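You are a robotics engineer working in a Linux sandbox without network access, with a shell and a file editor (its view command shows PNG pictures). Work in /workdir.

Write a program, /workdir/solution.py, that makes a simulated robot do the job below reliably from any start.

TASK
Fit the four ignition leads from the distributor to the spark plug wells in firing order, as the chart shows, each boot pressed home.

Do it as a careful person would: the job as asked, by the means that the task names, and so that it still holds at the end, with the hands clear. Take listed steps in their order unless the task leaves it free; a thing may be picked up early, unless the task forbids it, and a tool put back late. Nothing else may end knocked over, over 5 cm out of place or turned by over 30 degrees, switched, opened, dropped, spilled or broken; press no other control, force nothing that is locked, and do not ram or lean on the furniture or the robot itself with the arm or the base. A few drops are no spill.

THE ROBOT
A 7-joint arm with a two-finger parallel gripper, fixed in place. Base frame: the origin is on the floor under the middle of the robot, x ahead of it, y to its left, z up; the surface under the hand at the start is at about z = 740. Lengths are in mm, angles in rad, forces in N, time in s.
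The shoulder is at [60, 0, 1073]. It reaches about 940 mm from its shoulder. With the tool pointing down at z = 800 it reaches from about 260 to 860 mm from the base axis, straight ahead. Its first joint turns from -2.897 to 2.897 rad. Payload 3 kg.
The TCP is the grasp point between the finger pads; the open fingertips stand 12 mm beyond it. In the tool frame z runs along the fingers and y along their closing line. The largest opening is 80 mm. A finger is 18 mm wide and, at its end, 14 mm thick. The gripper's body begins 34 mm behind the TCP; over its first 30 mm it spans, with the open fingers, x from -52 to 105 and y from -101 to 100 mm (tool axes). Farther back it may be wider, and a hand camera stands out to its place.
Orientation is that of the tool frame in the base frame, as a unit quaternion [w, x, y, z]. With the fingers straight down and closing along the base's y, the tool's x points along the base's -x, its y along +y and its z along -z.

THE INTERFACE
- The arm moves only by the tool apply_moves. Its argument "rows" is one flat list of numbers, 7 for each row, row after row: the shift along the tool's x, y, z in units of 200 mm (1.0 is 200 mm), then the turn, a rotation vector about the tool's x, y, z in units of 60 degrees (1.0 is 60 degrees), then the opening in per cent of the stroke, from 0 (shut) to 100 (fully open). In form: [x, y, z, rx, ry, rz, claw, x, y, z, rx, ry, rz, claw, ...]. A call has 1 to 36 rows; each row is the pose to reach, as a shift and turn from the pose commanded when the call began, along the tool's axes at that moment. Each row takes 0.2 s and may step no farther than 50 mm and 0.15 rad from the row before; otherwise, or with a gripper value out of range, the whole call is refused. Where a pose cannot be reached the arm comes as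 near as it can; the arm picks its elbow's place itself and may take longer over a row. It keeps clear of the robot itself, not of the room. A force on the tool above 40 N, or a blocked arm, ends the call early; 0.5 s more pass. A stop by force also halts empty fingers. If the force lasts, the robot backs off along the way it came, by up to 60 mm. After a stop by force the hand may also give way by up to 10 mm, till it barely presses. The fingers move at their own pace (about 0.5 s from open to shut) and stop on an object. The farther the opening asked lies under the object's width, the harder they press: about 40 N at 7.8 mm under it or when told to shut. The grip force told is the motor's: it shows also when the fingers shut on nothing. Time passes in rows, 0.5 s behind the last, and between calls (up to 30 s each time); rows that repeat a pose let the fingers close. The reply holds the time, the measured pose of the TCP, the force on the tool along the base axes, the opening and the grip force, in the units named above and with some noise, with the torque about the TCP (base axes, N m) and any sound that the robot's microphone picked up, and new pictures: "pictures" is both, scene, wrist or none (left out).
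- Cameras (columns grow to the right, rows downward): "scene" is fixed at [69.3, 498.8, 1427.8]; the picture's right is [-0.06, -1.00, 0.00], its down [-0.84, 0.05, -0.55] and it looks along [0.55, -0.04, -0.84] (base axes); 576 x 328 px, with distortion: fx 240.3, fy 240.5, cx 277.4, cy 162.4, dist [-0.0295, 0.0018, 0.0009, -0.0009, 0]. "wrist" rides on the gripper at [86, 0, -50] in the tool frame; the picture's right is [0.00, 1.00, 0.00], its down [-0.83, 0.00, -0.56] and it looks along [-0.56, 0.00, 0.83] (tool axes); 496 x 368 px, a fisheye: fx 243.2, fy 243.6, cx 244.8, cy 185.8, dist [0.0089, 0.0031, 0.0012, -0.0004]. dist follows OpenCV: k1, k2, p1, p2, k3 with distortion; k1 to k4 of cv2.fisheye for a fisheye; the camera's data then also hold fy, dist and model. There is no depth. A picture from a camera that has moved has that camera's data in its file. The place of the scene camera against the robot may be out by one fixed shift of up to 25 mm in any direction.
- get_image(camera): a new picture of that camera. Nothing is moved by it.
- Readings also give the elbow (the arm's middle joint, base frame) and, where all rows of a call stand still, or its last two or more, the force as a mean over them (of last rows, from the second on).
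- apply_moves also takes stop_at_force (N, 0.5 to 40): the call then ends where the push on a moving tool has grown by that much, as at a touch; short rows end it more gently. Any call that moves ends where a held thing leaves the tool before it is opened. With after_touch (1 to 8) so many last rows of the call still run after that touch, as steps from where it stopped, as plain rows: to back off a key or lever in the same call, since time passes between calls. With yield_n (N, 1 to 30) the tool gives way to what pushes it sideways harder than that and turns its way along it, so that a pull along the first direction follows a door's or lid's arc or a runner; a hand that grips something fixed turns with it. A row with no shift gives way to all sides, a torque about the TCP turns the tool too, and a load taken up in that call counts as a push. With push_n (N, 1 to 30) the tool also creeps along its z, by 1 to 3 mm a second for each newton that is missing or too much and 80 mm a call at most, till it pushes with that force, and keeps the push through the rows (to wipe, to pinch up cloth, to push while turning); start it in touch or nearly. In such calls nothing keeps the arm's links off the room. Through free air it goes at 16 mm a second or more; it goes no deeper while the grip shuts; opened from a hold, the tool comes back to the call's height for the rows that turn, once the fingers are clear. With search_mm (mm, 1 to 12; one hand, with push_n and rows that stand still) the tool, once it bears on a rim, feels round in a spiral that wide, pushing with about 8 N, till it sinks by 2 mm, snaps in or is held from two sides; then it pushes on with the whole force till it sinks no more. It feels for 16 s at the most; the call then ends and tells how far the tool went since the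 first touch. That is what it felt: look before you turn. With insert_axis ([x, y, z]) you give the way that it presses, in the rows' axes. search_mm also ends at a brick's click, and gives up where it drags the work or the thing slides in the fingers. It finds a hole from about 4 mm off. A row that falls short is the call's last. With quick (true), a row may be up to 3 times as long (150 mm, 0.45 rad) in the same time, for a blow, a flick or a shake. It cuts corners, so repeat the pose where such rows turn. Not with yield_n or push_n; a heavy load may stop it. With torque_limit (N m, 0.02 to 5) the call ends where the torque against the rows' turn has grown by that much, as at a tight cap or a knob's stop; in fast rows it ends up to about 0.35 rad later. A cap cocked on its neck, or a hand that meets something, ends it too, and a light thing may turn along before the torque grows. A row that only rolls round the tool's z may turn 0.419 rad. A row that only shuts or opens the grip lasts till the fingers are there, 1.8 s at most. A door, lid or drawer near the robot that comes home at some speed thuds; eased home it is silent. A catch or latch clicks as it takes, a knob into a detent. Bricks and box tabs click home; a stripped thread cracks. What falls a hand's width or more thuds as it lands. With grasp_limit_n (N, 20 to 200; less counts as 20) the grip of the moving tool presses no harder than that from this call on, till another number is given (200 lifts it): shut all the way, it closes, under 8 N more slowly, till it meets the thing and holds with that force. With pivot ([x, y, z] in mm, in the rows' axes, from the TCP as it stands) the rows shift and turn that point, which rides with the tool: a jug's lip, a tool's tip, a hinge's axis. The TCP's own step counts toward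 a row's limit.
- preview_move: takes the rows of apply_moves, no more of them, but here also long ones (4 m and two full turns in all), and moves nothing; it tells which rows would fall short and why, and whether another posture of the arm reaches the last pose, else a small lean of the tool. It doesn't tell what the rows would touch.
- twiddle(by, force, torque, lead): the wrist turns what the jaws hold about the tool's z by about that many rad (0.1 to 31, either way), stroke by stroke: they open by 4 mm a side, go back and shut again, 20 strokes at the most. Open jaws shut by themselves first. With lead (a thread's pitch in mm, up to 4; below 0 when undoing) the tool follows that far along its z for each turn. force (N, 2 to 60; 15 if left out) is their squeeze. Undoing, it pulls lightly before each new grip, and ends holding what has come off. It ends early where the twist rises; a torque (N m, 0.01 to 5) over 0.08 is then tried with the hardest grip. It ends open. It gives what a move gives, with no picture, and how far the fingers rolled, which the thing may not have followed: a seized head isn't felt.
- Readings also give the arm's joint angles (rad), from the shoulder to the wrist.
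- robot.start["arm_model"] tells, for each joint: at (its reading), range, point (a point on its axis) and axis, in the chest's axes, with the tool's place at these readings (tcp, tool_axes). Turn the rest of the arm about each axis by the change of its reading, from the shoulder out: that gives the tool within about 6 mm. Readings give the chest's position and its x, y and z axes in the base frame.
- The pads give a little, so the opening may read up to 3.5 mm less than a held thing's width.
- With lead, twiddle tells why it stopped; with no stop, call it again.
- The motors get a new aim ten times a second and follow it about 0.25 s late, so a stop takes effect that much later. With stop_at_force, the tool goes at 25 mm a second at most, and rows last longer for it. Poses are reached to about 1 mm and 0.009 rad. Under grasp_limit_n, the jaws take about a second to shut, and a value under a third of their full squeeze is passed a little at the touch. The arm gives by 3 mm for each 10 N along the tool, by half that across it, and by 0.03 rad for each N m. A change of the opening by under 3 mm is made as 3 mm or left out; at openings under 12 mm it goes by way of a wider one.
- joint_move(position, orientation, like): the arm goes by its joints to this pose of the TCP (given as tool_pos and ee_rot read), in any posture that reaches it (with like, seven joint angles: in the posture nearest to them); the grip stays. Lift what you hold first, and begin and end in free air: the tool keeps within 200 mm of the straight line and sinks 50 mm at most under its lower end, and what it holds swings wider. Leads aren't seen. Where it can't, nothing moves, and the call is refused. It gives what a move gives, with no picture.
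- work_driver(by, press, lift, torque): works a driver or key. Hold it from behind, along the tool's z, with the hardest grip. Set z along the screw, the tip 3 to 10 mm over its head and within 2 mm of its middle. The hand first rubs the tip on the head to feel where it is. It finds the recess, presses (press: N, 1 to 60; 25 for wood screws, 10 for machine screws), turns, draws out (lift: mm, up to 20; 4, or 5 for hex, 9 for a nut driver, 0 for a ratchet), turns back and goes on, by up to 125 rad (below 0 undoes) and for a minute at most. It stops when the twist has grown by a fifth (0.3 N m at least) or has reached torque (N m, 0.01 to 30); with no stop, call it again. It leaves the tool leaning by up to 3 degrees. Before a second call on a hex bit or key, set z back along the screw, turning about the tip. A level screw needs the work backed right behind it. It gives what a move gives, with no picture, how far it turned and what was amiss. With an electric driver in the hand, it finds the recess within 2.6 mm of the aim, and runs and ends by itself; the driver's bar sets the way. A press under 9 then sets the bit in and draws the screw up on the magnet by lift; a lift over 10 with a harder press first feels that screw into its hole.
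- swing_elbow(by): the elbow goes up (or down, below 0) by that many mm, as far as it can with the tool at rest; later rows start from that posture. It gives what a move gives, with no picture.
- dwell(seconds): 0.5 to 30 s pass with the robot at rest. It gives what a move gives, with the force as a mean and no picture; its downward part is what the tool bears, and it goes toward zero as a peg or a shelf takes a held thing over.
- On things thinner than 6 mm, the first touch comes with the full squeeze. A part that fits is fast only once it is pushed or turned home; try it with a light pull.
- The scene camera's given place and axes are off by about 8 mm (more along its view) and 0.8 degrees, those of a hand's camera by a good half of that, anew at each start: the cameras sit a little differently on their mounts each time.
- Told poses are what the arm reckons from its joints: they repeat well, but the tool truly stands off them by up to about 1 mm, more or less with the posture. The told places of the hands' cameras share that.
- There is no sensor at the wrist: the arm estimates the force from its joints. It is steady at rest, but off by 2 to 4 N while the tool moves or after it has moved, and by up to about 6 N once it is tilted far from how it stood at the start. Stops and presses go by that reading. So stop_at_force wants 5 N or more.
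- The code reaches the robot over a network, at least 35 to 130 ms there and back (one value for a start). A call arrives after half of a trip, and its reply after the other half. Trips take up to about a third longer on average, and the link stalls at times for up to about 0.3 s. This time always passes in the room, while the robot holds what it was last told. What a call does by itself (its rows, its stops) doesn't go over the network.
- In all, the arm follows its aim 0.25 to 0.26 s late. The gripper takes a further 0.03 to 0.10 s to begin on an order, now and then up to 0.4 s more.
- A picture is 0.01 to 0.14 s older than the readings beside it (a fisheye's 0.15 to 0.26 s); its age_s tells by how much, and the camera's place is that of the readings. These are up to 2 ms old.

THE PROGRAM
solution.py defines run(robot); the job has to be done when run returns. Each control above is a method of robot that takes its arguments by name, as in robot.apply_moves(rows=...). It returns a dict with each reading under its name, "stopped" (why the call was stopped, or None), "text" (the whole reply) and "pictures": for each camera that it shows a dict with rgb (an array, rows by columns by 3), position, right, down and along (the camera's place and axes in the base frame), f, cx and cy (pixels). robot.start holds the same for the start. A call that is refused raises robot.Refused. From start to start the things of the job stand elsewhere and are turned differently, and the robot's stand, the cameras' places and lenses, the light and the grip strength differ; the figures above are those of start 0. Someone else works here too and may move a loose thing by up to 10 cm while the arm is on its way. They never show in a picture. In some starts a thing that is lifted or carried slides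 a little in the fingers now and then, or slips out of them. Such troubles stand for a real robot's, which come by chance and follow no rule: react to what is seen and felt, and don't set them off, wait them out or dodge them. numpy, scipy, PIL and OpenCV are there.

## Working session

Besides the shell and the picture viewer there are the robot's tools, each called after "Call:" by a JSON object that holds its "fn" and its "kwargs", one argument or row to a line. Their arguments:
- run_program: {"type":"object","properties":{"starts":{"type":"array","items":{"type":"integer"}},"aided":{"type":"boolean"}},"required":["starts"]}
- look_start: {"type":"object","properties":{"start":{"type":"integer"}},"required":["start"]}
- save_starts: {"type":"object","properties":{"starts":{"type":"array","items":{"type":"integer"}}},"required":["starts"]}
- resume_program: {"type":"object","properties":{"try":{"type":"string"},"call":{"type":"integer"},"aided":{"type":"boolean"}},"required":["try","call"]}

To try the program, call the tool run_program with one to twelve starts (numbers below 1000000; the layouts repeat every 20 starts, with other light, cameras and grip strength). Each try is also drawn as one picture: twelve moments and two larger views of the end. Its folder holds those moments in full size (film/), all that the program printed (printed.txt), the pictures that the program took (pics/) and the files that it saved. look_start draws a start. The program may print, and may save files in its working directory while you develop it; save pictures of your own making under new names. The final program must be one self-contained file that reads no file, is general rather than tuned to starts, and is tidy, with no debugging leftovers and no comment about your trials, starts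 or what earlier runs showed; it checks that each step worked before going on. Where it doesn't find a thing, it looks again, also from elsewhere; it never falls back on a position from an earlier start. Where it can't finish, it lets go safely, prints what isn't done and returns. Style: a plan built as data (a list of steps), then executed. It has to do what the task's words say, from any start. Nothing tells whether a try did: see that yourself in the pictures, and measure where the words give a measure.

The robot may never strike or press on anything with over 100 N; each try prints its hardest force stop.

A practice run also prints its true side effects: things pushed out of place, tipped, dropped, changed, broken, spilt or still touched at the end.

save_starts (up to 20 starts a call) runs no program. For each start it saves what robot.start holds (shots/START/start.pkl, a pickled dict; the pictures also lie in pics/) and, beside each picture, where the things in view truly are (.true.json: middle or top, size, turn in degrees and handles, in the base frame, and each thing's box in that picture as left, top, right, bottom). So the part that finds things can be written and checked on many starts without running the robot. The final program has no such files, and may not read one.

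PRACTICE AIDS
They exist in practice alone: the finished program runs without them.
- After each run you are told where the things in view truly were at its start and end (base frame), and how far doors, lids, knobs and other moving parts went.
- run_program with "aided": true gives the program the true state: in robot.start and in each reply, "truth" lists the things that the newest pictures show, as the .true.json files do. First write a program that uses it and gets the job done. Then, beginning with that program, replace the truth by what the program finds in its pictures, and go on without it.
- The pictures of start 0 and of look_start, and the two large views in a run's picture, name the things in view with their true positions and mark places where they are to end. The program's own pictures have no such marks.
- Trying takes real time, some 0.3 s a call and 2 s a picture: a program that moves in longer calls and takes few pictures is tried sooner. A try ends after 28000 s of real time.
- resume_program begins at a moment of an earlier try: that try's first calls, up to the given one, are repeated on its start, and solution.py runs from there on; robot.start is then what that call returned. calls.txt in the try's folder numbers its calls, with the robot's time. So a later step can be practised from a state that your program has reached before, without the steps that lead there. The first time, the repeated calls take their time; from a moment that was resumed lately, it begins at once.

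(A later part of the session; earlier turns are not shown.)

```bash
cd /workdir && cat src/g_plan.py
```

```text
# ---------------------------------------------------------------- planning moves

HIGH = 375.0  # a height of the TCP over the table that clears the chart and the fitted leads
LANE = 560.0  # and one at which a carried lead clears them, too
GRIP_BACK = 19.0  # the fingers take a boot this far behind its shoulder
APPROACH = 60.0  # how far the open hand comes in on the table
SHORT_APPROACH = 32.0  # and among the arched cables
LEAST_PLAY = 7.0  # the open jaws are at least this much wider than what they take
WELL_ANGLES = (40, 45, -70, -80)  # between fingers and boot: holds that suit both the table and the wells
LIFT_ANGLES = (90, -90, 70, -70, 55, 110, -110, -125, -140)
LIFT_STEPS = (3, 9, 15, 19)  # from either end of a cable's line: where a lead may be lifted by its cable
STANDING_ANGLES = {50: 0, 40: 3, 60: 2, 30: 30, -40: 25, -50: 15, -60: 10, -75: 10}  # and their prices


def stacked(paths):
    return np.array([[pose[0] for pose in path] for path in paths]), np.array([[pose[1] for pose in path] for path in paths])


def held_boot(kind, angle, offset):
    """A boot in the tool frame: at an angle to the fingers, its axis this far toward their tips."""
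    axis = np.array([np.sin(angle), 0, np.cos(angle)])
    return Boot(kind, GRIP_BACK * axis - offset * hand_side(axis), axis)


def holds_at(kind, angles):
    return [held_boot(kind, angle * DEG, offset) for angle in angles for offset in ((4, 10) if kind is CABLE else (2, 7.3))]


def standing_holds(kind):
    """The holds for a boot that stands, each with its price."""
    return {held: price for angle, price in STANDING_ANGLES.items() for held in holds_at(kind, [angle])}


def hand_side(axis):
    """The direction, in the tool frame, from a held boot's axis to the hand."""
    return np.sign(axis[0]) * unit([axis[2], 0, -axis[0]])


def way_out(held):
    """The direction, in the tool frame, in which the open hand leaves a boot."""
    return unit(hand_side(held.axis) - UP)


def loop_side(held, side):
    """The direction, in the tool frame, from a held plug boot to its lead's other boot."""
    return side * np.sign(held.axis[0]) * np.array([0, 1, 0])


def hang_of(held, side):
    """Where, in the tool frame, a lead's other boot hangs beside a plug boot that is held upright."""
    return 47 * loop_side(held, side) - 3 * hand_side(held.axis)


def poses_round(held, boot, step):
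    """Tool poses all round a boot's axis in which it would sit in the hand as held does."""
    first, second = across(boot.axis)
    rolls = np.arange(0, 360, step)[:, None] * DEG
    closing = np.cos(rolls) * first + np.sin(rolls) * second
    outer = np.stack(np.broadcast_arrays(boot.axis, closing, np.cross(boot.axis, closing)), -1)
    axes = outer @ np.array([held.axis, [0, 1, 0], np.cross(held.axis, [0, 1, 0])])
    return boot.shoulder - axes @ held.shoulder, axes


def aligned(axes, held, boot):
    """The tool pose, turned least from these axes, that puts the held boot where this boot is."""
    axes = turn(swing(axes @ held.axis, boot.axis)) @ axes
    return boot.shoulder - axes @ held.shoulder, axes


def swept(distance, places, axes, parts, way):
    """The clearance at these poses and at three more along a way from each."""
    return np.array([clearance(distance, places + share * way, axes, parts) for share in (0, 0.25, 0.6, 1)])


def at_height(place, height):
    return np.append(place[:2], height)


def shortfall(gap, wanted):
    return np.maximum(wanted - gap, 0)


@dataclass
class Option:
    """One way to hold a boot at one end of a move."""
    held: Boot
    pose: tuple
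    cost: float
    opening: float = 0

    def drawn_back(self, distance):
        """The pose with the open hand so far off the boot."""
        return self.pose[0] + distance * self.pose[1] @ way_out(self.held), self.pose[1]

    @property
    def hover(self):
        """The pose with the boot's tip just over its seat."""
        return self.pose[0] + UP * (self.held.kind.tip_length + 8), self.pose[1]

    def is_like(self, other):
        return self.held is other.held and np.sum(self.pose[1] * other.pose[1]) > 2.95 and norm(self.pose[0] - other.pose[0]) < 40


@dataclass
class Move:
    """A planned path of the hand with a boot, the open hand's way in to its start, and the posture to begin in."""
    held: Boot
    path: list
    cost: float
    way_in: list = field(default_factory=list)
    opening: float = 0
    joints: np.ndarray = None
    landing: np.ndarray = None  # where the lead's free boot comes to stand

    @property
    def poses(self):
        return self.way_in + self.path


def least_cost(moves):
    return min((move.cost for move in moves), default=np.inf)


class Planner:
    def __init__(self, arm, room):
        self.arm, self.room, self.kinematics = arm, room, arm.kinematics

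    def within_reach(self, options, limit=500):
        """The cheapest options that the arm reaches, dearer where it has to strain."""
        options = sorted(options, key=lambda option: option.cost)[:limit]
        if not options:
            return []
        _, ease = self.kinematics.postures(*stacked([[option.pose] for option in options]), STANCES[:5])
        return [replace(option, cost=option.cost + 30 * shortfall(room, 0.2)) for option, room in zip(options, ease) if room > 0.08]

    def grasps(self, lead, boot, holds):
        """The ways to take a boot in these holds, which are given with a price each."""
        room = self.room
        fingers, body = hand_balls(2 * boot.kind.radius + LEAST_PLAY)
        hand, shutting = np.concatenate([fingers, body]), np.concatenate([fingers, hand_balls(0)[0]])
        cable = lead.cable_balls()
        boots, others, own = room.boot_distance(but=boot), room.cable_distance(but=lead), ball_distance([cable])
        stray = ball_distance([cable[norm(np.cross(cable[:, :3] - boot.shoulder, boot.axis)) > 9]])
        options = []
        for held, price in holds.items():
            places, axes = poses_round(held, boot, 7.5)
            way = APPROACH * axes @ way_out(held)
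            body_gap, finger_gap = (swept(room.solid_distance, places, axes, part, way).min(0) for part in (body, fingers))
            free = (body_gap > 3) & (finger_gap > 0.8)
            places, axes, way = places[free], axes[free], way[free]
            spare = np.clip(swept(boots, places, axes, fingers, way).min(0) - 2, 0, 3)
            cost = (price + norm(held.at(-GRIP_BACK)) / 2 + shortfall(body_gap[free], 8) + 5 * shortfall(finger_gap[free], 2.5)
                    + 8 * shortfall(swept(boots, places, axes, hand, way).min(0), 3) + shortfall(spare, 3)
                    + 1.5 * shortfall(swept(own, places, axes, hand, way), 3).sum(0)
                    + 0.35 * shortfall(swept(others, places + way / 3, axes, body, 120 * UP), 5).sum(0)
                    + sum(6 * shortfall(clearance(distance, places, axes, shutting), 2) for distance in (boots, others, stray))
                    + room.misgivings(places, axes))
            options += [Option(held, pose, total, 2 * (boot.kind.radius + more) + LEAST_PLAY)
                        for *pose, total, more in zip(places, axes, cost, spare)]
        return self.within_reach(options)

    def seatings(self, seat, holds, lead=None, boot=None):
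        """The ways to hold a boot, in these holds, as it goes down into its seat."""
        room = self.room
        fingers, body = hand_balls(2 * seat.kind.radius + 6)
        hand = np.concatenate([fingers, body])
        boots, cables = room.boot_distance(but=boot), room.cable_distance(but=lead)
        options = []
        for held in holds:
            places, axes = poses_round(held, seat, 7.5)
            way = 40 * axes @ way_out(held)
            gap = clearance(room.solid_distance, places, axes, body)
            cost = (shortfall(gap, 15) + shortfall(clearance(room.solid_distance, places + way, axes, body), 5) / 4
                    + 8 * shortfall(clearance(boots, places, axes, hand), 4)
                    + 0.25 * shortfall(swept(cables, places, axes, hand, 110 * UP), 8).sum(0) + room.misgivings(places, axes))
            options += [Option(held, pose, price) for *pose, price, free in zip(places, axes, cost, gap > 4) if free]
        return self.within_reach(options)

    def through(self, *poses):
        """A path through these poses with knots close together."""
        path = [poses[0]]
        for start, goal in zip(poses, poses[1:]):
            length = norm(goal[0] - start[0]) / 35 + norm(rotvec_of(start[1].T @ goal[1])) / 0.25
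            path += self.kinematics.arc(start, goal, np.linspace(0, 1, int(length) + 2)[1:])
        return path

    def workable(self, moves):
        """Those moves that the arm can go through, each with its posture, the best first."""
        if not moves:
            return []
        longest = max(len(move.poses) for move in moves)
        places, axes = stacked([move.poses + move.path[-1:] * (longest - len(move.poses)) for move in moves])
        for move, *path, posture, ease in zip(moves, places, axes, *self.kinematics.postures(places, axes)):
            free = clearance(self.room.solid_distance, *path, hand_balls(0)[1]).min() > 3
            move.joints = posture
            move.cost += 80 * shortfall(ease, 0.2) if ease > 0.08 and free else np.inf
        return sorted((move for move in moves if np.isfinite(move.cost)), key=lambda move: move.cost)

    def aloft(self, pose):
        """A pose high over this one, with the fingers down, and drawn toward the engine if it is far out."""
        place, axes = pose
        way = np.linspace(place, self.room.engine.world([0, -90, 0]), 30)
        near = np.append(norm((way - self.kinematics.shoulder)[:-1, :2]) < 660, True)
        return at_height(way[near.argmax()], self.room.table + HIGH), turn(swing(axes[:, 2], -UP)) @ axes

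    def in_lane(self, pose):
        """A pose on the bearing of this one, high in front of the engine: there a hanging lead catches on nothing."""
        shoulder = self.kinematics.shoulder
        reach = np.clip(norm((self.room.sockets - shoulder)[:, :2]).min() - 100, 380, 560)
        return at_height(shoulder + reach * level(azimuth_of(pose[0] - shoulder)), self.room.table + LANE), self.aloft(pose)[1]

    def way_down(self, grasp, drop):
        """The open hand's way to a boot. Among the cables it comes from above, lest the fingers thread a loop."""
        if grasp.pose[0][2] < self.room.table + 30:
            return [grasp.drawn_back(APPROACH)]
        place, axes = grasp.drawn_back(SHORT_APPROACH)
        return self.through(self.aloft((place, axes)), (place + drop * UP, axes), (place, axes))

    def pickups(self, lead, boot, holds):
        """Moves that lift a lead by a boot."""
        grasps = sorted(self.grasps(lead, boot, holds), key=lambda grasp: grasp.cost)[:16]
        return self.workable([Move(grasp.held, self.through(grasp.pose, grasp.hover, self.aloft(grasp.pose)), grasp.cost,
                                   self.way_down(grasp, 30), grasp.opening) for grasp in grasps])

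    def layings(self, held, start, sweep):
        """Moves that lay a lifted lead on a free part of the table, where it is easy to take.

        The hand comes down from so far along its y as sweep says, which spreads a loop that hangs straight down.
        """
        room, shoulder, moves = self.room, self.kinematics.shoulder, []
        cases = lattice(span(-600, 600, 25), span(-250, 200, 25), span(-50, 50, 25) * DEG)
        spots = room.engine.world(cases * [1, 1, 0]) + (held.kind.radius + 1 - COVER_HEIGHT) * UP
        frames = np.column_stack([spots, azimuth_of(spots - shoulder) + cases[:, 2]])
        lead_area = placed(frames, lattice((-45, 0, 45), span(-30, 190, 44), [0]))
        hand_area = placed(frames, lattice((-105, 0, 105), span(-20, 140, 40), [45]))
        others = np.minimum(room.boot_distance()(lead_area), room.cable_distance()(lead_area))
        cost = (np.abs(norm((spots - shoulder)[:, :2]) - 500) / 8 + 8 * np.abs(cases[:, 2]) + norm((spots - start)[:, :2]) / 20
                + shortfall(room.table_margin(lead_area).min(1), 45) + shortfall(others, 25).sum(1) / 8
                + shortfall(room.solid_distance(hand_area).min(1), 20)
                + shortfall(room.engine_distance(lead_area).min(1), 20) / 2)
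        for index in np.argsort(cost)[:30]:
            places, axes = poses_round(held, Boot(held.kind, spots[index], -level(frames[index, 3])), 90)
            upper = (axes @ hand_side(held.axis))[:, 2].argmax()
            end = Option(held, (places[upper], axes[upper]), cost[index])
            beside = end.pose[0] + 70 * UP + sweep * end.pose[1][:, 1], end.pose[1]
            path = self.through(self.in_lane(beside), self.aloft(beside), beside, end.hover)
            moves.append(Move(held, path + [end.pose], end.cost))
        return self.workable(moves)

    def standing_places(self, seat):
        """Places on the cover where a lead's free boot can stand beside this seat, and the cost of each."""
        room = self.room
        local = lattice(span(-140, 140, 4), span(-28, 28, 4), [0])
        spots = room.engine.world(local)
        apart = norm((spots - seat.shoulder)[:, :2])
        column = spots[:, None] + span(30, 180, 30)[:, None] * UP
        others = ball_distance([boot.balls() for key, boot in room.seats.items() if room.is_home(*key)])
        cost = (shortfall(apart, 51) + shortfall(56, apart) + 0.7 * shortfall(others(spots + 20 * UP), 29)
                + 0.15 * shortfall(room.cable_distance()(column), 20).sum(1) + 0.1 * np.abs(local[:, 1])
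                + 0.3 * shortfall(norm(local[:, None] - WELLS).min(1), 14) + 0.6 * shortfall(16, np.abs(local[:, 1])))
        return spots[cost < cost.min() + 25], cost[cost < cost.min() + 25]

    def landings(self, number, holds, lead):
        """Ways to seat a lead's plug boot, each with a place for the other boot, which hangs beside it.

        The nearer that side is to the lead's tower, the less the cable is twisted in the end.
        A boot that huddles against the plug boot can only be taken from its own side.
        """
        seat, tower = (self.room.seats[number, kind] for kind in (PLUG, PIN))
        spots, costs = self.standing_places(seat)
        approaches = np.array([(azimuth_of(-way.pose[1][:, 2]), way.cost) for way in self.seatings(seat, holds_at(PLUG, [50]))] or [(0, 0)])
        options = []
        for seating in self.seatings(seat, holds):
            hang = hang_of(seating.held, lead.side)
            beside, huddled = azimuth_of(np.array([hang, hang - 35 * hand_side(seating.held.axis)]) @ seating.pose[1].T)
            cost = (costs + 30 * shortfall(0.05, np.abs(wrap(azimuth_of(spots - seat.shoulder) - beside)))
                    + 6 * abs(wrap(azimuth_of(tower.shoulder - seat.shoulder) - beside))
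                    + lead.huddling * np.min(approaches[:, 1] + 60 * shortfall(0.2, np.abs(wrap(approaches[:, 0] - huddled)))))
            options.append((replace(seating, cost=seating.cost + cost.min()), spots[cost.argmin()]))
        return sorted(options, key=lambda pair: pair[0].cost)

    def deliveries(self, number, holds, lead, up=UP):
        """Moves that bring a lifted plug boot to its well, and set its other boot down beside it on the way.

        The lead is given as it lay, and up as the side it was taken from. A bent one is tilted to hang as usual.
        """
        moves = []
        for seating, spot in self.landings(number, holds, lead):
            held, axes = seating.held, seating.pose[1]
            if sum(move.held is held for move in moves) >= 30:
                continue
            usual, toward_hand = unit(0.3 * loop_side(held, lead.side) - held.axis), hand_side(held.axis)
            tilt = swing(lead.bulk(up) @ [held.axis, np.cross(held.axis, toward_hand), toward_hand], usual)
            for share, tilted_early, price in ((1, False, 0), (1, True, 6), (0.5, False, 15)):
                tilted = axes @ turn(share * tilt)
                over = spot - axes @ hang_of(held, lead.side) - tilted @ held.tip
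                before = over + 45 * axes @ toward_hand
                descent = at_height(before, self.room.table + HIGH), before + 150 * UP, over + 90 * UP, over + 12 * UP
                start, down = self.in_lane((before, axes))
                path = self.through((start, tilted if tilted_early else down), *((place, tilted) for place in descent), seating.hover)
                moves.append(Move(held, path + [seating.pose], seating.cost + price, landing=spot))
        return self.workable(moves)

    def well_holds(self, number, lead):
        """The holds in which a loose lead's plug boot can go into this well, each with its price."""
        moves = self.deliveries(number, holds_at(PLUG, WELL_ANGLES), lead) if PLUG in lead.boots else []
        return {move.held: move.cost - moves[0].cost + 8 * (move.held.axis[0] < 0) for move in reversed(moves)}

    def liftings(self, lead, well_holds):
        """Moves that lift a loose lead, the best first: in a hold for the well or, at a price, in any other."""
        moves = self.pickups(lead, lead.boots[PLUG], well_holds) if well_holds else []
        for boot in [*lead.boots.values(), *lead.cable_pieces(LIFT_STEPS, 1), *lead.cable_pieces(LIFT_STEPS, -1)]:
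            price = {PLUG: 35, PIN: 50, CABLE: 80}[boot.kind]
            if all(move.cost > price + 10 for move in moves):
                moves += self.pickups(lead, boot, {held: price + 5 * abs(held.axis[2]) for held in holds_at(boot.kind, LIFT_ANGLES)})
        return sorted(moves, key=lambda move: move.cost)

    def tethered_paths(self, grasp, seating, anchor, sweep, upright):
        """Ways of a boot to its seat, each with a price: round its anchor by this sweep, as high as its cable lets it."""
        (start, start_axes), (end, end_axes) = grasp.pose, seating.pose
        top = 55 + max([end[2]] + [lead.line[:, 2].max() for lead in self.room.leads if anchor not in lead.boots.values()])
        first, chord = ((place - anchor.tail) * [1, 1, 0] for place in (start, end))
        tether = 180 if grasp.held.kind is CABLE else 275
        for detour, beyond in product((0, 70, -70), (0, 45)):
            via = 0.7 * chord + detour * unit(np.cross(UP, chord))
            angles = azimuth_of(first) + span(0.25, 0.75, 0.25) * (sweep + wrap(azimuth_of(via) - azimuth_of(chord)))
            track = np.array([first, *max(norm(first), 60) * level(angles), via, chord + beyond * end_axes @ hand_side(grasp.held.axis)])
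            progress = np.cumsum(np.append(0, norm(np.diff(track, axis=0)) / 100 + np.abs(wrap(np.diff(azimuth_of(track))))))
            rises = np.minimum(0.855 * np.sqrt(np.maximum(tether ** 2 - norm(track) ** 2, 73 ** 2)), top - anchor.tail[2])
            turns = [turn(upright * swing(axes[:, 2], -UP)) @ axes
                     for _, axes in self.kinematics.arc(grasp.pose, seating.pose, progress / progress[-1])]
            way = self.through(grasp.pose, (start + 40 * UP, start_axes), *zip(anchor.tail + track + rises[:, None] * UP, turns),
                               (seating.hover[0] + 20 * UP, end_axes), seating.hover)
            yield way + [seating.pose], (abs(detour) + beyond) / 25 + 2 * upright

    def winding(self, options, anchor):
        """For each option: the wrist's heading, and how far round from straight ahead the cable's fixed end lies."""
        places, axes = (array[:, 0] for array in stacked([[option.pose] for option in options]))
        bearing, _, _, heading = self.kinematics.polar(places, axes).T[:4]
        facing = bearing + heading + np.pi * (options[0].held.axis[0] < 0)
        return facing, wrap(azimuth_of(anchor.tail - places) - facing)

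    def pairings(self, grasps, seatings, anchor):
        """The best pairs of a grasp and a seating in one hold, each with its cost and its sweep round the anchor.

        It costs more where the cable has to go round the hand or is left twisted.
        """
        (facing, aside), (end_facing, end_aside) = self.winding(grasps, anchor), self.winding(seatings, anchor)
        sweep = wrap((end_facing + end_aside)[None] - (facing + aside)[:, None])
        sweep = np.array([sweep, sweep - 2 * np.pi * np.sign(sweep)])
        spin = end_facing[None] - facing[:, None]
        cost = (np.add.outer([option.cost for option in grasps], [option.cost for option in seatings])
                + 25 * (shortfall(1.7, np.abs(aside))[:, None] + shortfall(1.5, np.abs(aside[:, None] + sweep - spin)))
                + 4 * np.abs(spin) + 2 * np.abs(sweep))
        return [(cost[way, i, j], grasps[i], seatings[j], sweep[way, i, j]) for way, i, j in np.argwhere(cost < cost.min() + 40)]

    def transfers(self, lead, boot, seat, anchor):
        """Moves that take a boot to its seat while the lead's other boot, the anchor, is seated."""
        holds = standing_holds(boot.kind)
        grasps = self.grasps(lead, boot, holds)
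        seatings = self.seatings(seat, {grasp.held: None for grasp in grasps}, lead, boot)
        note("   options", len(grasps), min([g.cost for g in grasps] + [999]), len(seatings), min([g.cost for g in seatings] + [999]))  # DEV
        pairs = []
        for held in holds:
            starts, ends = ([option for option in options if option.held is held] for options in (grasps, seatings))
            chosen = []
            for pair in sorted(self.pairings(starts, ends, anchor), key=lambda pair: pair[0]) if starts and ends else ():
                if len(chosen) < 10 and not any(pair[1].is_like(other[1]) and pair[2].is_like(other[2]) for other in chosen):
                    chosen.append(pair)
            pairs += chosen
        boots, cables = self.room.boot_distance(but=boot), self.room.cable_distance(but=lead)
        moves = []
        for (cost, grasp, end, sweep), upright in product(sorted(pairs, key=lambda pair: pair[0])[:60], (0, 1)):
            parts = np.concatenate([*hand_balls(2 * boot.kind.radius), grasp.held.balls()])
            ways = []
            for path, price in self.tethered_paths(grasp, end, anchor, sweep, upright):
                places, axes = (array[0] for array in stacked([path[1:-1]]))
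                price += sum(weight * shortfall(clearance(distance, places, axes, parts), 3).sum()
                             for distance, weight in ((boots, 3), (cables, 0.2)))
                ways.append((path, cost + price))
            moves.append(Move(grasp.held, *min(ways, key=lambda way: way[1]), self.way_down(grasp, 40 if upright else 130), grasp.opening))
        return self.workable(moves)

    def rightings(self, lead, anchor, well):
        """Moves that lift a lead's free boot by its cable and stand it on the cover beside this well."""
        spots, costs = self.standing_places(well)
        end, length = lead.line[-1], BOOT_BACK + other_kind(anchor.kind).tip_length
        spot = spots[np.argmin(costs + norm(spots - end) / 8 + np.abs(self.room.engine.local(spots)[:, 1]) / 2)]
        others, moves = self.room.cable_distance(but=lead), []
        for piece in lead.cable_pieces((1, 4, 7), -1):
            if others(piece.at(-GRIP_BACK)) > 8 and least_cost(moves) > 30:
                goal = Boot(CABLE, spot + (norm(piece.shoulder - end) + length) * UP, -UP)
                moves += [replace(move, landing=spot) for move in self.transfers(lead, piece, goal, anchor)]
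        return sorted(moves, key=lambda move: move.cost)

    def pressings(self, lead, boot, seat):
        """Moves that take a boot that stands in its seat's mouth and press it down."""
        grasps = sorted(self.grasps(lead, boot, standing_holds(boot.kind)), key=lambda grasp: grasp.cost)[:60]
        return self.workable([Move(grasp.held, [grasp.pose, aligned(grasp.pose[1], grasp.held, seat)], grasp.cost,
                                   self.way_down(grasp, 60), grasp.opening) for grasp in grasps])

    def route_gap(self, route):
        """The least gap between anything and the hand, its load or the forearm, on straight ways between postures."""
        joints = np.concatenate([np.linspace(a, b, 4 + int(np.abs(b - a).max() / 0.04)) for a, b in zip(route, route[1:])])
        places, axes, points, _ = self.kinematics.forward(joints)
        distance = self.room.any_distance()
        hand = np.concatenate(hand_balls(self.arm.opening))
        to_column = norm((carried(places, axes, hand) - self.kinematics.shoulder)[..., :2]) - hand[:, 3] - 110
        to_load = min(places[:, 2].min() - self.room.table - LANE + 130, 15 + distance(places - 250 * UP).min() / 4)
        return min(clearance(distance, places, axes, hand).min(), to_column.min(), to_load if self.arm.holding else np.inf,
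                   distance(np.linspace(points[:, 3], points[:, 5], 5)).min() - 75,
                   norm(points[:, 3, :2] - self.kinematics.mast).min() - 90)

    def routes(self, goal):
        """Ways through free air to a posture, as lists of postures, the best first."""
        kinematics, start = self.kinematics, self.arm.joints
        ends = np.array([start, goal])
        places, axes, _, _ = kinematics.forward(ends)
        bearing, reach, _, heading = kinematics.polar(places, axes).T[:4]
        above = kinematics.shoulder * [1, 1, 0] + np.clip(reach, 400, 660)[:, None] * level(bearing)
        above[:, 2] = np.maximum(places[:, 2], self.room.table + HIGH)
        raised = kinematics.solve(above, axes, ends)[0]
        plain = kinematics.postures(above[:, None] + 30 * UP, lean(bearing + np.clip(heading, -1.6, 3.1), 0)[:, None], STANCES[:1])[0]
        routes = [[goal], [raised[1], goal], [raised[0], goal], [*raised, goal], [raised[0], *plain, raised[1], goal],
                  [raised[0], *kinematics.upright(ends), raised[1], goal]]
        way = stacked([kinematics.arc(*zip(above, axes), (0.25, 0.5, 0.75))])
        between, error = kinematics.solve(way[0][0], way[1][0], np.linspace(*raised, 5)[1:-1])
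        if kinematics.ease(between, error).min() > 0.05:
            routes.append([raised[0], *between, raised[1], goal])
        wanted = min(30, self.route_gap([start, start]) - 2, self.route_gap([goal, goal]) - 2)
        return sorted(routes, key=lambda route: shortfall(self.route_gap([start] + route), wanted) + 0.1 * len(route))

    def viewpoints(self, target, eye, axes=None):
        """Poses, each with its posture, that show a target from as near to this eye point as may be."""
        bearing = azimuth_of(eye - self.kinematics.shoulder)
        angles = lattice(span(-100, 180, 20) * DEG, span(-50, 30, 10) * DEG) if axes is None else np.zeros((1, 2))
        axes = lean(bearing + angles[:, 0], angles[:, 1:]) if axes is None else axes[None]
        shifts = lattice((0, -50, -100, -160, -230, 60, 130), (0, 40, 90, 150, -50)) @ np.array([level(bearing), UP])
        eyes, axes = np.repeat(eye + shifts, len(axes), 0), np.tile(axes, (len(shifts), 1, 1))
        places = eyes - axes @ CAMERA_PLACE
        askew = np.arccos(np.clip(np.sum(unit(target - eyes) * (axes @ CAMERA_SIGHT), 1), -1, 1))
        cost = np.add.outer(norm(shifts) / 100, np.abs(angles + [0, 0.3]) @ [0.2, 0.2]).ravel() + 3 * askew ** 2
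        cost += shortfall(clearance(self.room.any_distance(), places, axes, np.concatenate(hand_balls(80))), 25)
        cost += shortfall(norm((places - 150 * axes[..., 2] - self.kinematics.shoulder)[:, :2]), 290) / 20
        for batch in np.array_split(np.argsort(cost), 1 + len(cost) // 60):
            joints, ease = self.kinematics.postures(places[batch, None], axes[batch, None], STANCES[:3])
            for index, posture in zip(batch[ease > 0.15], joints[ease > 0.15]):
                if cost[index] < 8:
                    yield (places[index], axes[index]), posture
```

```bash
cd /workdir && cat src/i_job.py
```

```text
# ---------------------------------------------------------------- the job

ATTEMPTS = 16


class Job:
    def __init__(self, robot):
        self.arm, self.room = Arm(robot), Room()
        self.hand = Hand(self.arm, self.room)
        self.scout, self.planner = Scout(self.hand), self.hand.planner
        self.put_down = None  # how to be rid of what is held, should its step fail

    def fetch(self, number):
        """Lift a loose lead by its plug boot in a hold for this well; one that lies badly is laid out first."""
        room, hand, planner = self.room, self.hand, self.planner
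        self.put_down = hand.lay_down
        for choosy in (True, True, False):
            views = self.scout.survey_table()
            holds = {lead: {} if choosy and not lead.is_relaxed else planner.well_holds(number, lead) for lead in room.loose}
            choices = [(lead, move) for lead in room.loose for move in planner.liftings(lead, holds[lead])[:1]]
            note("  choices", [(round(move.cost), round(room.burial(lead))) for lead, move in choices])  # DEV
            if not choices:
                raise Trouble("no lead can be taken")
            lead, move = min(choices, key=lambda choice: choice[1].cost + room.burial(choice[0]) - 45 * choice[0].huddling)
            self.scout.study(lead, move.path[0][0], views)
            move = hand.take(planner.liftings(lead, holds[lead]), loose=True)
            room.loose.remove(lead)
            hand.carry(move.path[1:])
            place, axes = move.path[0]
            if move.held in holds[lead]:
                hand.hoist()
                return lead, axes @ hand_side(move.held.axis)
            self.arm.photo("scene"); note_hang(self.arm)  # DEV
            hand.lay_down(sweep=65 * np.sign((lead.line.mean(0) - place) @ axes[:, 1]) * (move.held.kind is CABLE))
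        raise Trouble("no lead comes to lie well")

    def bring_lead(self, number):
        """Put a loose lead's plug boot into its well, with the other boot standing on the cover beside it."""
        hand, seat = self.hand, self.room.seats[number, PLUG]
        lead, up = self.fetch(number)
        move = hand.begin(self.planner.deliveries(number, [hand.held], lead, up))
        note("  landing", self.room.engine.local(move.landing))  # DEV
        self.room.missed.append(move.path[-1])
        hand.carry(move.path[:-1])
        self.room.missed.pop()
        hand.find_mouth(seat)
        self.room.fitted[number] = Lead({PIN: standing_at(PIN, move.landing)})
        self.finish(number, PLUG, move)

    def move_free_end(self, number, kind):
        """Do the best that can be done for the free boot of a lead whose other boot is seated."""
        lead, seats = self.room.fitted[number], self.room.seats
        boot, anchor = lead.boots.get(kind), lead.boots[other_kind(kind)]
        hopeful = boot and lead.grasps[kind] < 3 + lead.grasps[CABLE]
        transfers = self.planner.transfers(lead, boot, seats[number, kind], anchor) if hopeful else []
        awkward = least_cost(transfers) > 90 and lead.grasps[CABLE] < 3
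        rightings = self.planner.rightings(lead, anchor, seats[number, PLUG]) if awkward else []
        note("  NB costs", least_cost(transfers), least_cost(rightings))  # DEV
        if least_cost(rightings) + 40 < min(least_cost(transfers), 260):
            self.stand_up(lead, kind, rightings)
        elif least_cost(transfers) < 220:
            self.transfer(number, kind, transfers)
        else:
            self.take_out(number, anchor)

    def carry_over(self, lead, moves):
        """Take a part of a half-fitted lead and carry it till just before the end of one of these moves."""
        lead.grasps[moves[0].held.kind] += 1
        move = self.hand.take(moves)
        self.put_down = partial(self.hand.put_back, move)
        self.hand.carry(move.path[1:-1], stop_at_force=TUG_FORCE)
        self.arm.photo("scene")  # DEV
        return move

    def transfer(self, number, kind, moves):
        move = self.carry_over(self.room.fitted[number], moves)
        self.hand.find_mouth(self.room.seats[number, kind])
        self.finish(number, kind, move)

    def stand_up(self, lead, kind, moves):
        move = self.carry_over(lead, moves)
        self.hand.set_down(move.path[-1])
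        lead.boots[kind] = standing_at(kind, move.landing)
        lead.line = arch(*lead.boots.values())
        self.arm.photo(); self.arm.photo("scene")  # DEV
        self.put_down = None
        self.hand.let_go()

    def take_out(self, number, anchor):
        """Pull a lead whose free end can't be got at out of its seat, and lay it out on the table anew."""
        hand = self.hand
        self.put_down = None
        place, axes = hand.take(self.planner.pickups(self.room.fitted[number], anchor, standing_holds(anchor.kind))).path[0]
        self.arm.travel([(place + (anchor.kind.tip_length + 5) * UP, axes)], step=3)
        del self.room.fitted[number]
        self.put_down = hand.lay_down
        hand.lay_down()

    def press_again(self, number):
        """Press those boots of a lead that stand in their seats but are not home."""
        room, lead = self.room, self.room.fitted[number]
        for kind, boot in lead.boots.items():
            if room.is_entered(number, kind) and not room.is_home(number, kind):
                lead.presses[kind] += 1
                self.finish(number, kind, self.hand.take(self.planner.pressings(lead, boot, room.seats[number, kind])))

    def finish(self, number, kind, move):
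        """Press the held boot, which has entered its seat, home and let it go."""
        lead, seat = self.room.fitted[number], self.room.seats[number, kind]
        self.put_down = None
        if not self.room.is_entered(number, kind):
            lead.line = arch(seat, lead.boots[other_kind(kind)])
        lead.boots[kind] = seat.raised(HOME_WITHIN)
        if self.hand.press_home(seat, move.held):
            lead.boots[kind] = seat
            self.room.missed.clear()
        self.hand.let_go()

    def seat_boot(self, number, kind):
        """See to it that one boot of the lead with this number is home."""
        room = self.room
        if number in room.fitted or self.arm.heard["pop"] > self.scout.pops:
            self.scout.watch_leads()
        if number not in room.fitted:
            self.bring_lead(number)
        elif room.is_entered(number, kind) or not room.is_home(number, other_kind(kind)):
            self.press_again(number)
        else:
            self.move_free_end(number, kind)
        if not room.is_home(number, kind):
            raise Trouble("the boot is not home yet")

    def check_boots(self):
        self.scout.watch_leads()
        for key in self.room.seats:
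            if not self.room.is_home(*key):
                self.seat_boot(*key)
                raise Trouble("a boot had come loose")

    def stand_clear(self):
        shoulder = self.arm.kinematics.shoulder
        bearing = azimuth_of(self.room.engine.origin - shoulder)
        self.hand.reach((at_height(shoulder + 380 * level(bearing), self.room.table + HIGH + 60), lean(bearing, 0)))

    def recover(self):
        """Put down what is held and get the fingers clear."""
        for _ in range(3):
            with suppress(Trouble, self.arm.robot.Refused):
                if self.arm.holding and self.put_down:
                    self.put_down()
                break
        with suppress(Trouble, self.arm.robot.Refused):
            if self.hand.engaged:
                self.hand.let_go()

    def attempt(self, step):
        """Carry out a step, again and a little differently where it goes wrong; True if it worked."""
        for count in range(ATTEMPTS):
            self.hand.repeating = count > 0
            TAG[0] = step.goal; note("STEP", step.goal, count, self.arm.reading["t"])  # DEV
            try:
                step.action(*step.arguments)
                return True
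            except (Trouble, self.arm.robot.Refused) as trouble:
                print(f"{step.goal}: {trouble}")
                note("  TROUBLE", trouble); self.arm.photo(); self.arm.photo("scene")  # DEV
                self.recover()
        return False


@dataclass
class Step:
    goal: str
    action: Callable
    arguments: tuple = ()


def make_plan(job):
    plan = [Step("find the engine", job.scout.find_engine),
            Step("measure the wells and towers", job.scout.measure_engine),
            Step("read the chart", job.scout.read_wiring)]
    for number, ordinal in enumerate(("first", "second", "third", "fourth")):
        plan += [Step(f"seat the {ordinal} lead's {kind.name}", job.seat_boot, (number, kind)) for kind in (PLUG, PIN)]
    return plan + [Step("check all boots", job.check_boots), Step("stand clear", job.stand_clear)]


def run(robot):
    job = Job(robot)
    plan = make_plan(job)
    for index, step in enumerate(plan):
        if not job.attempt(step):
            print("Not done:", "; ".join(left.goal for left in plan[index:]))
            return
    print("All four leads are fitted.")
```

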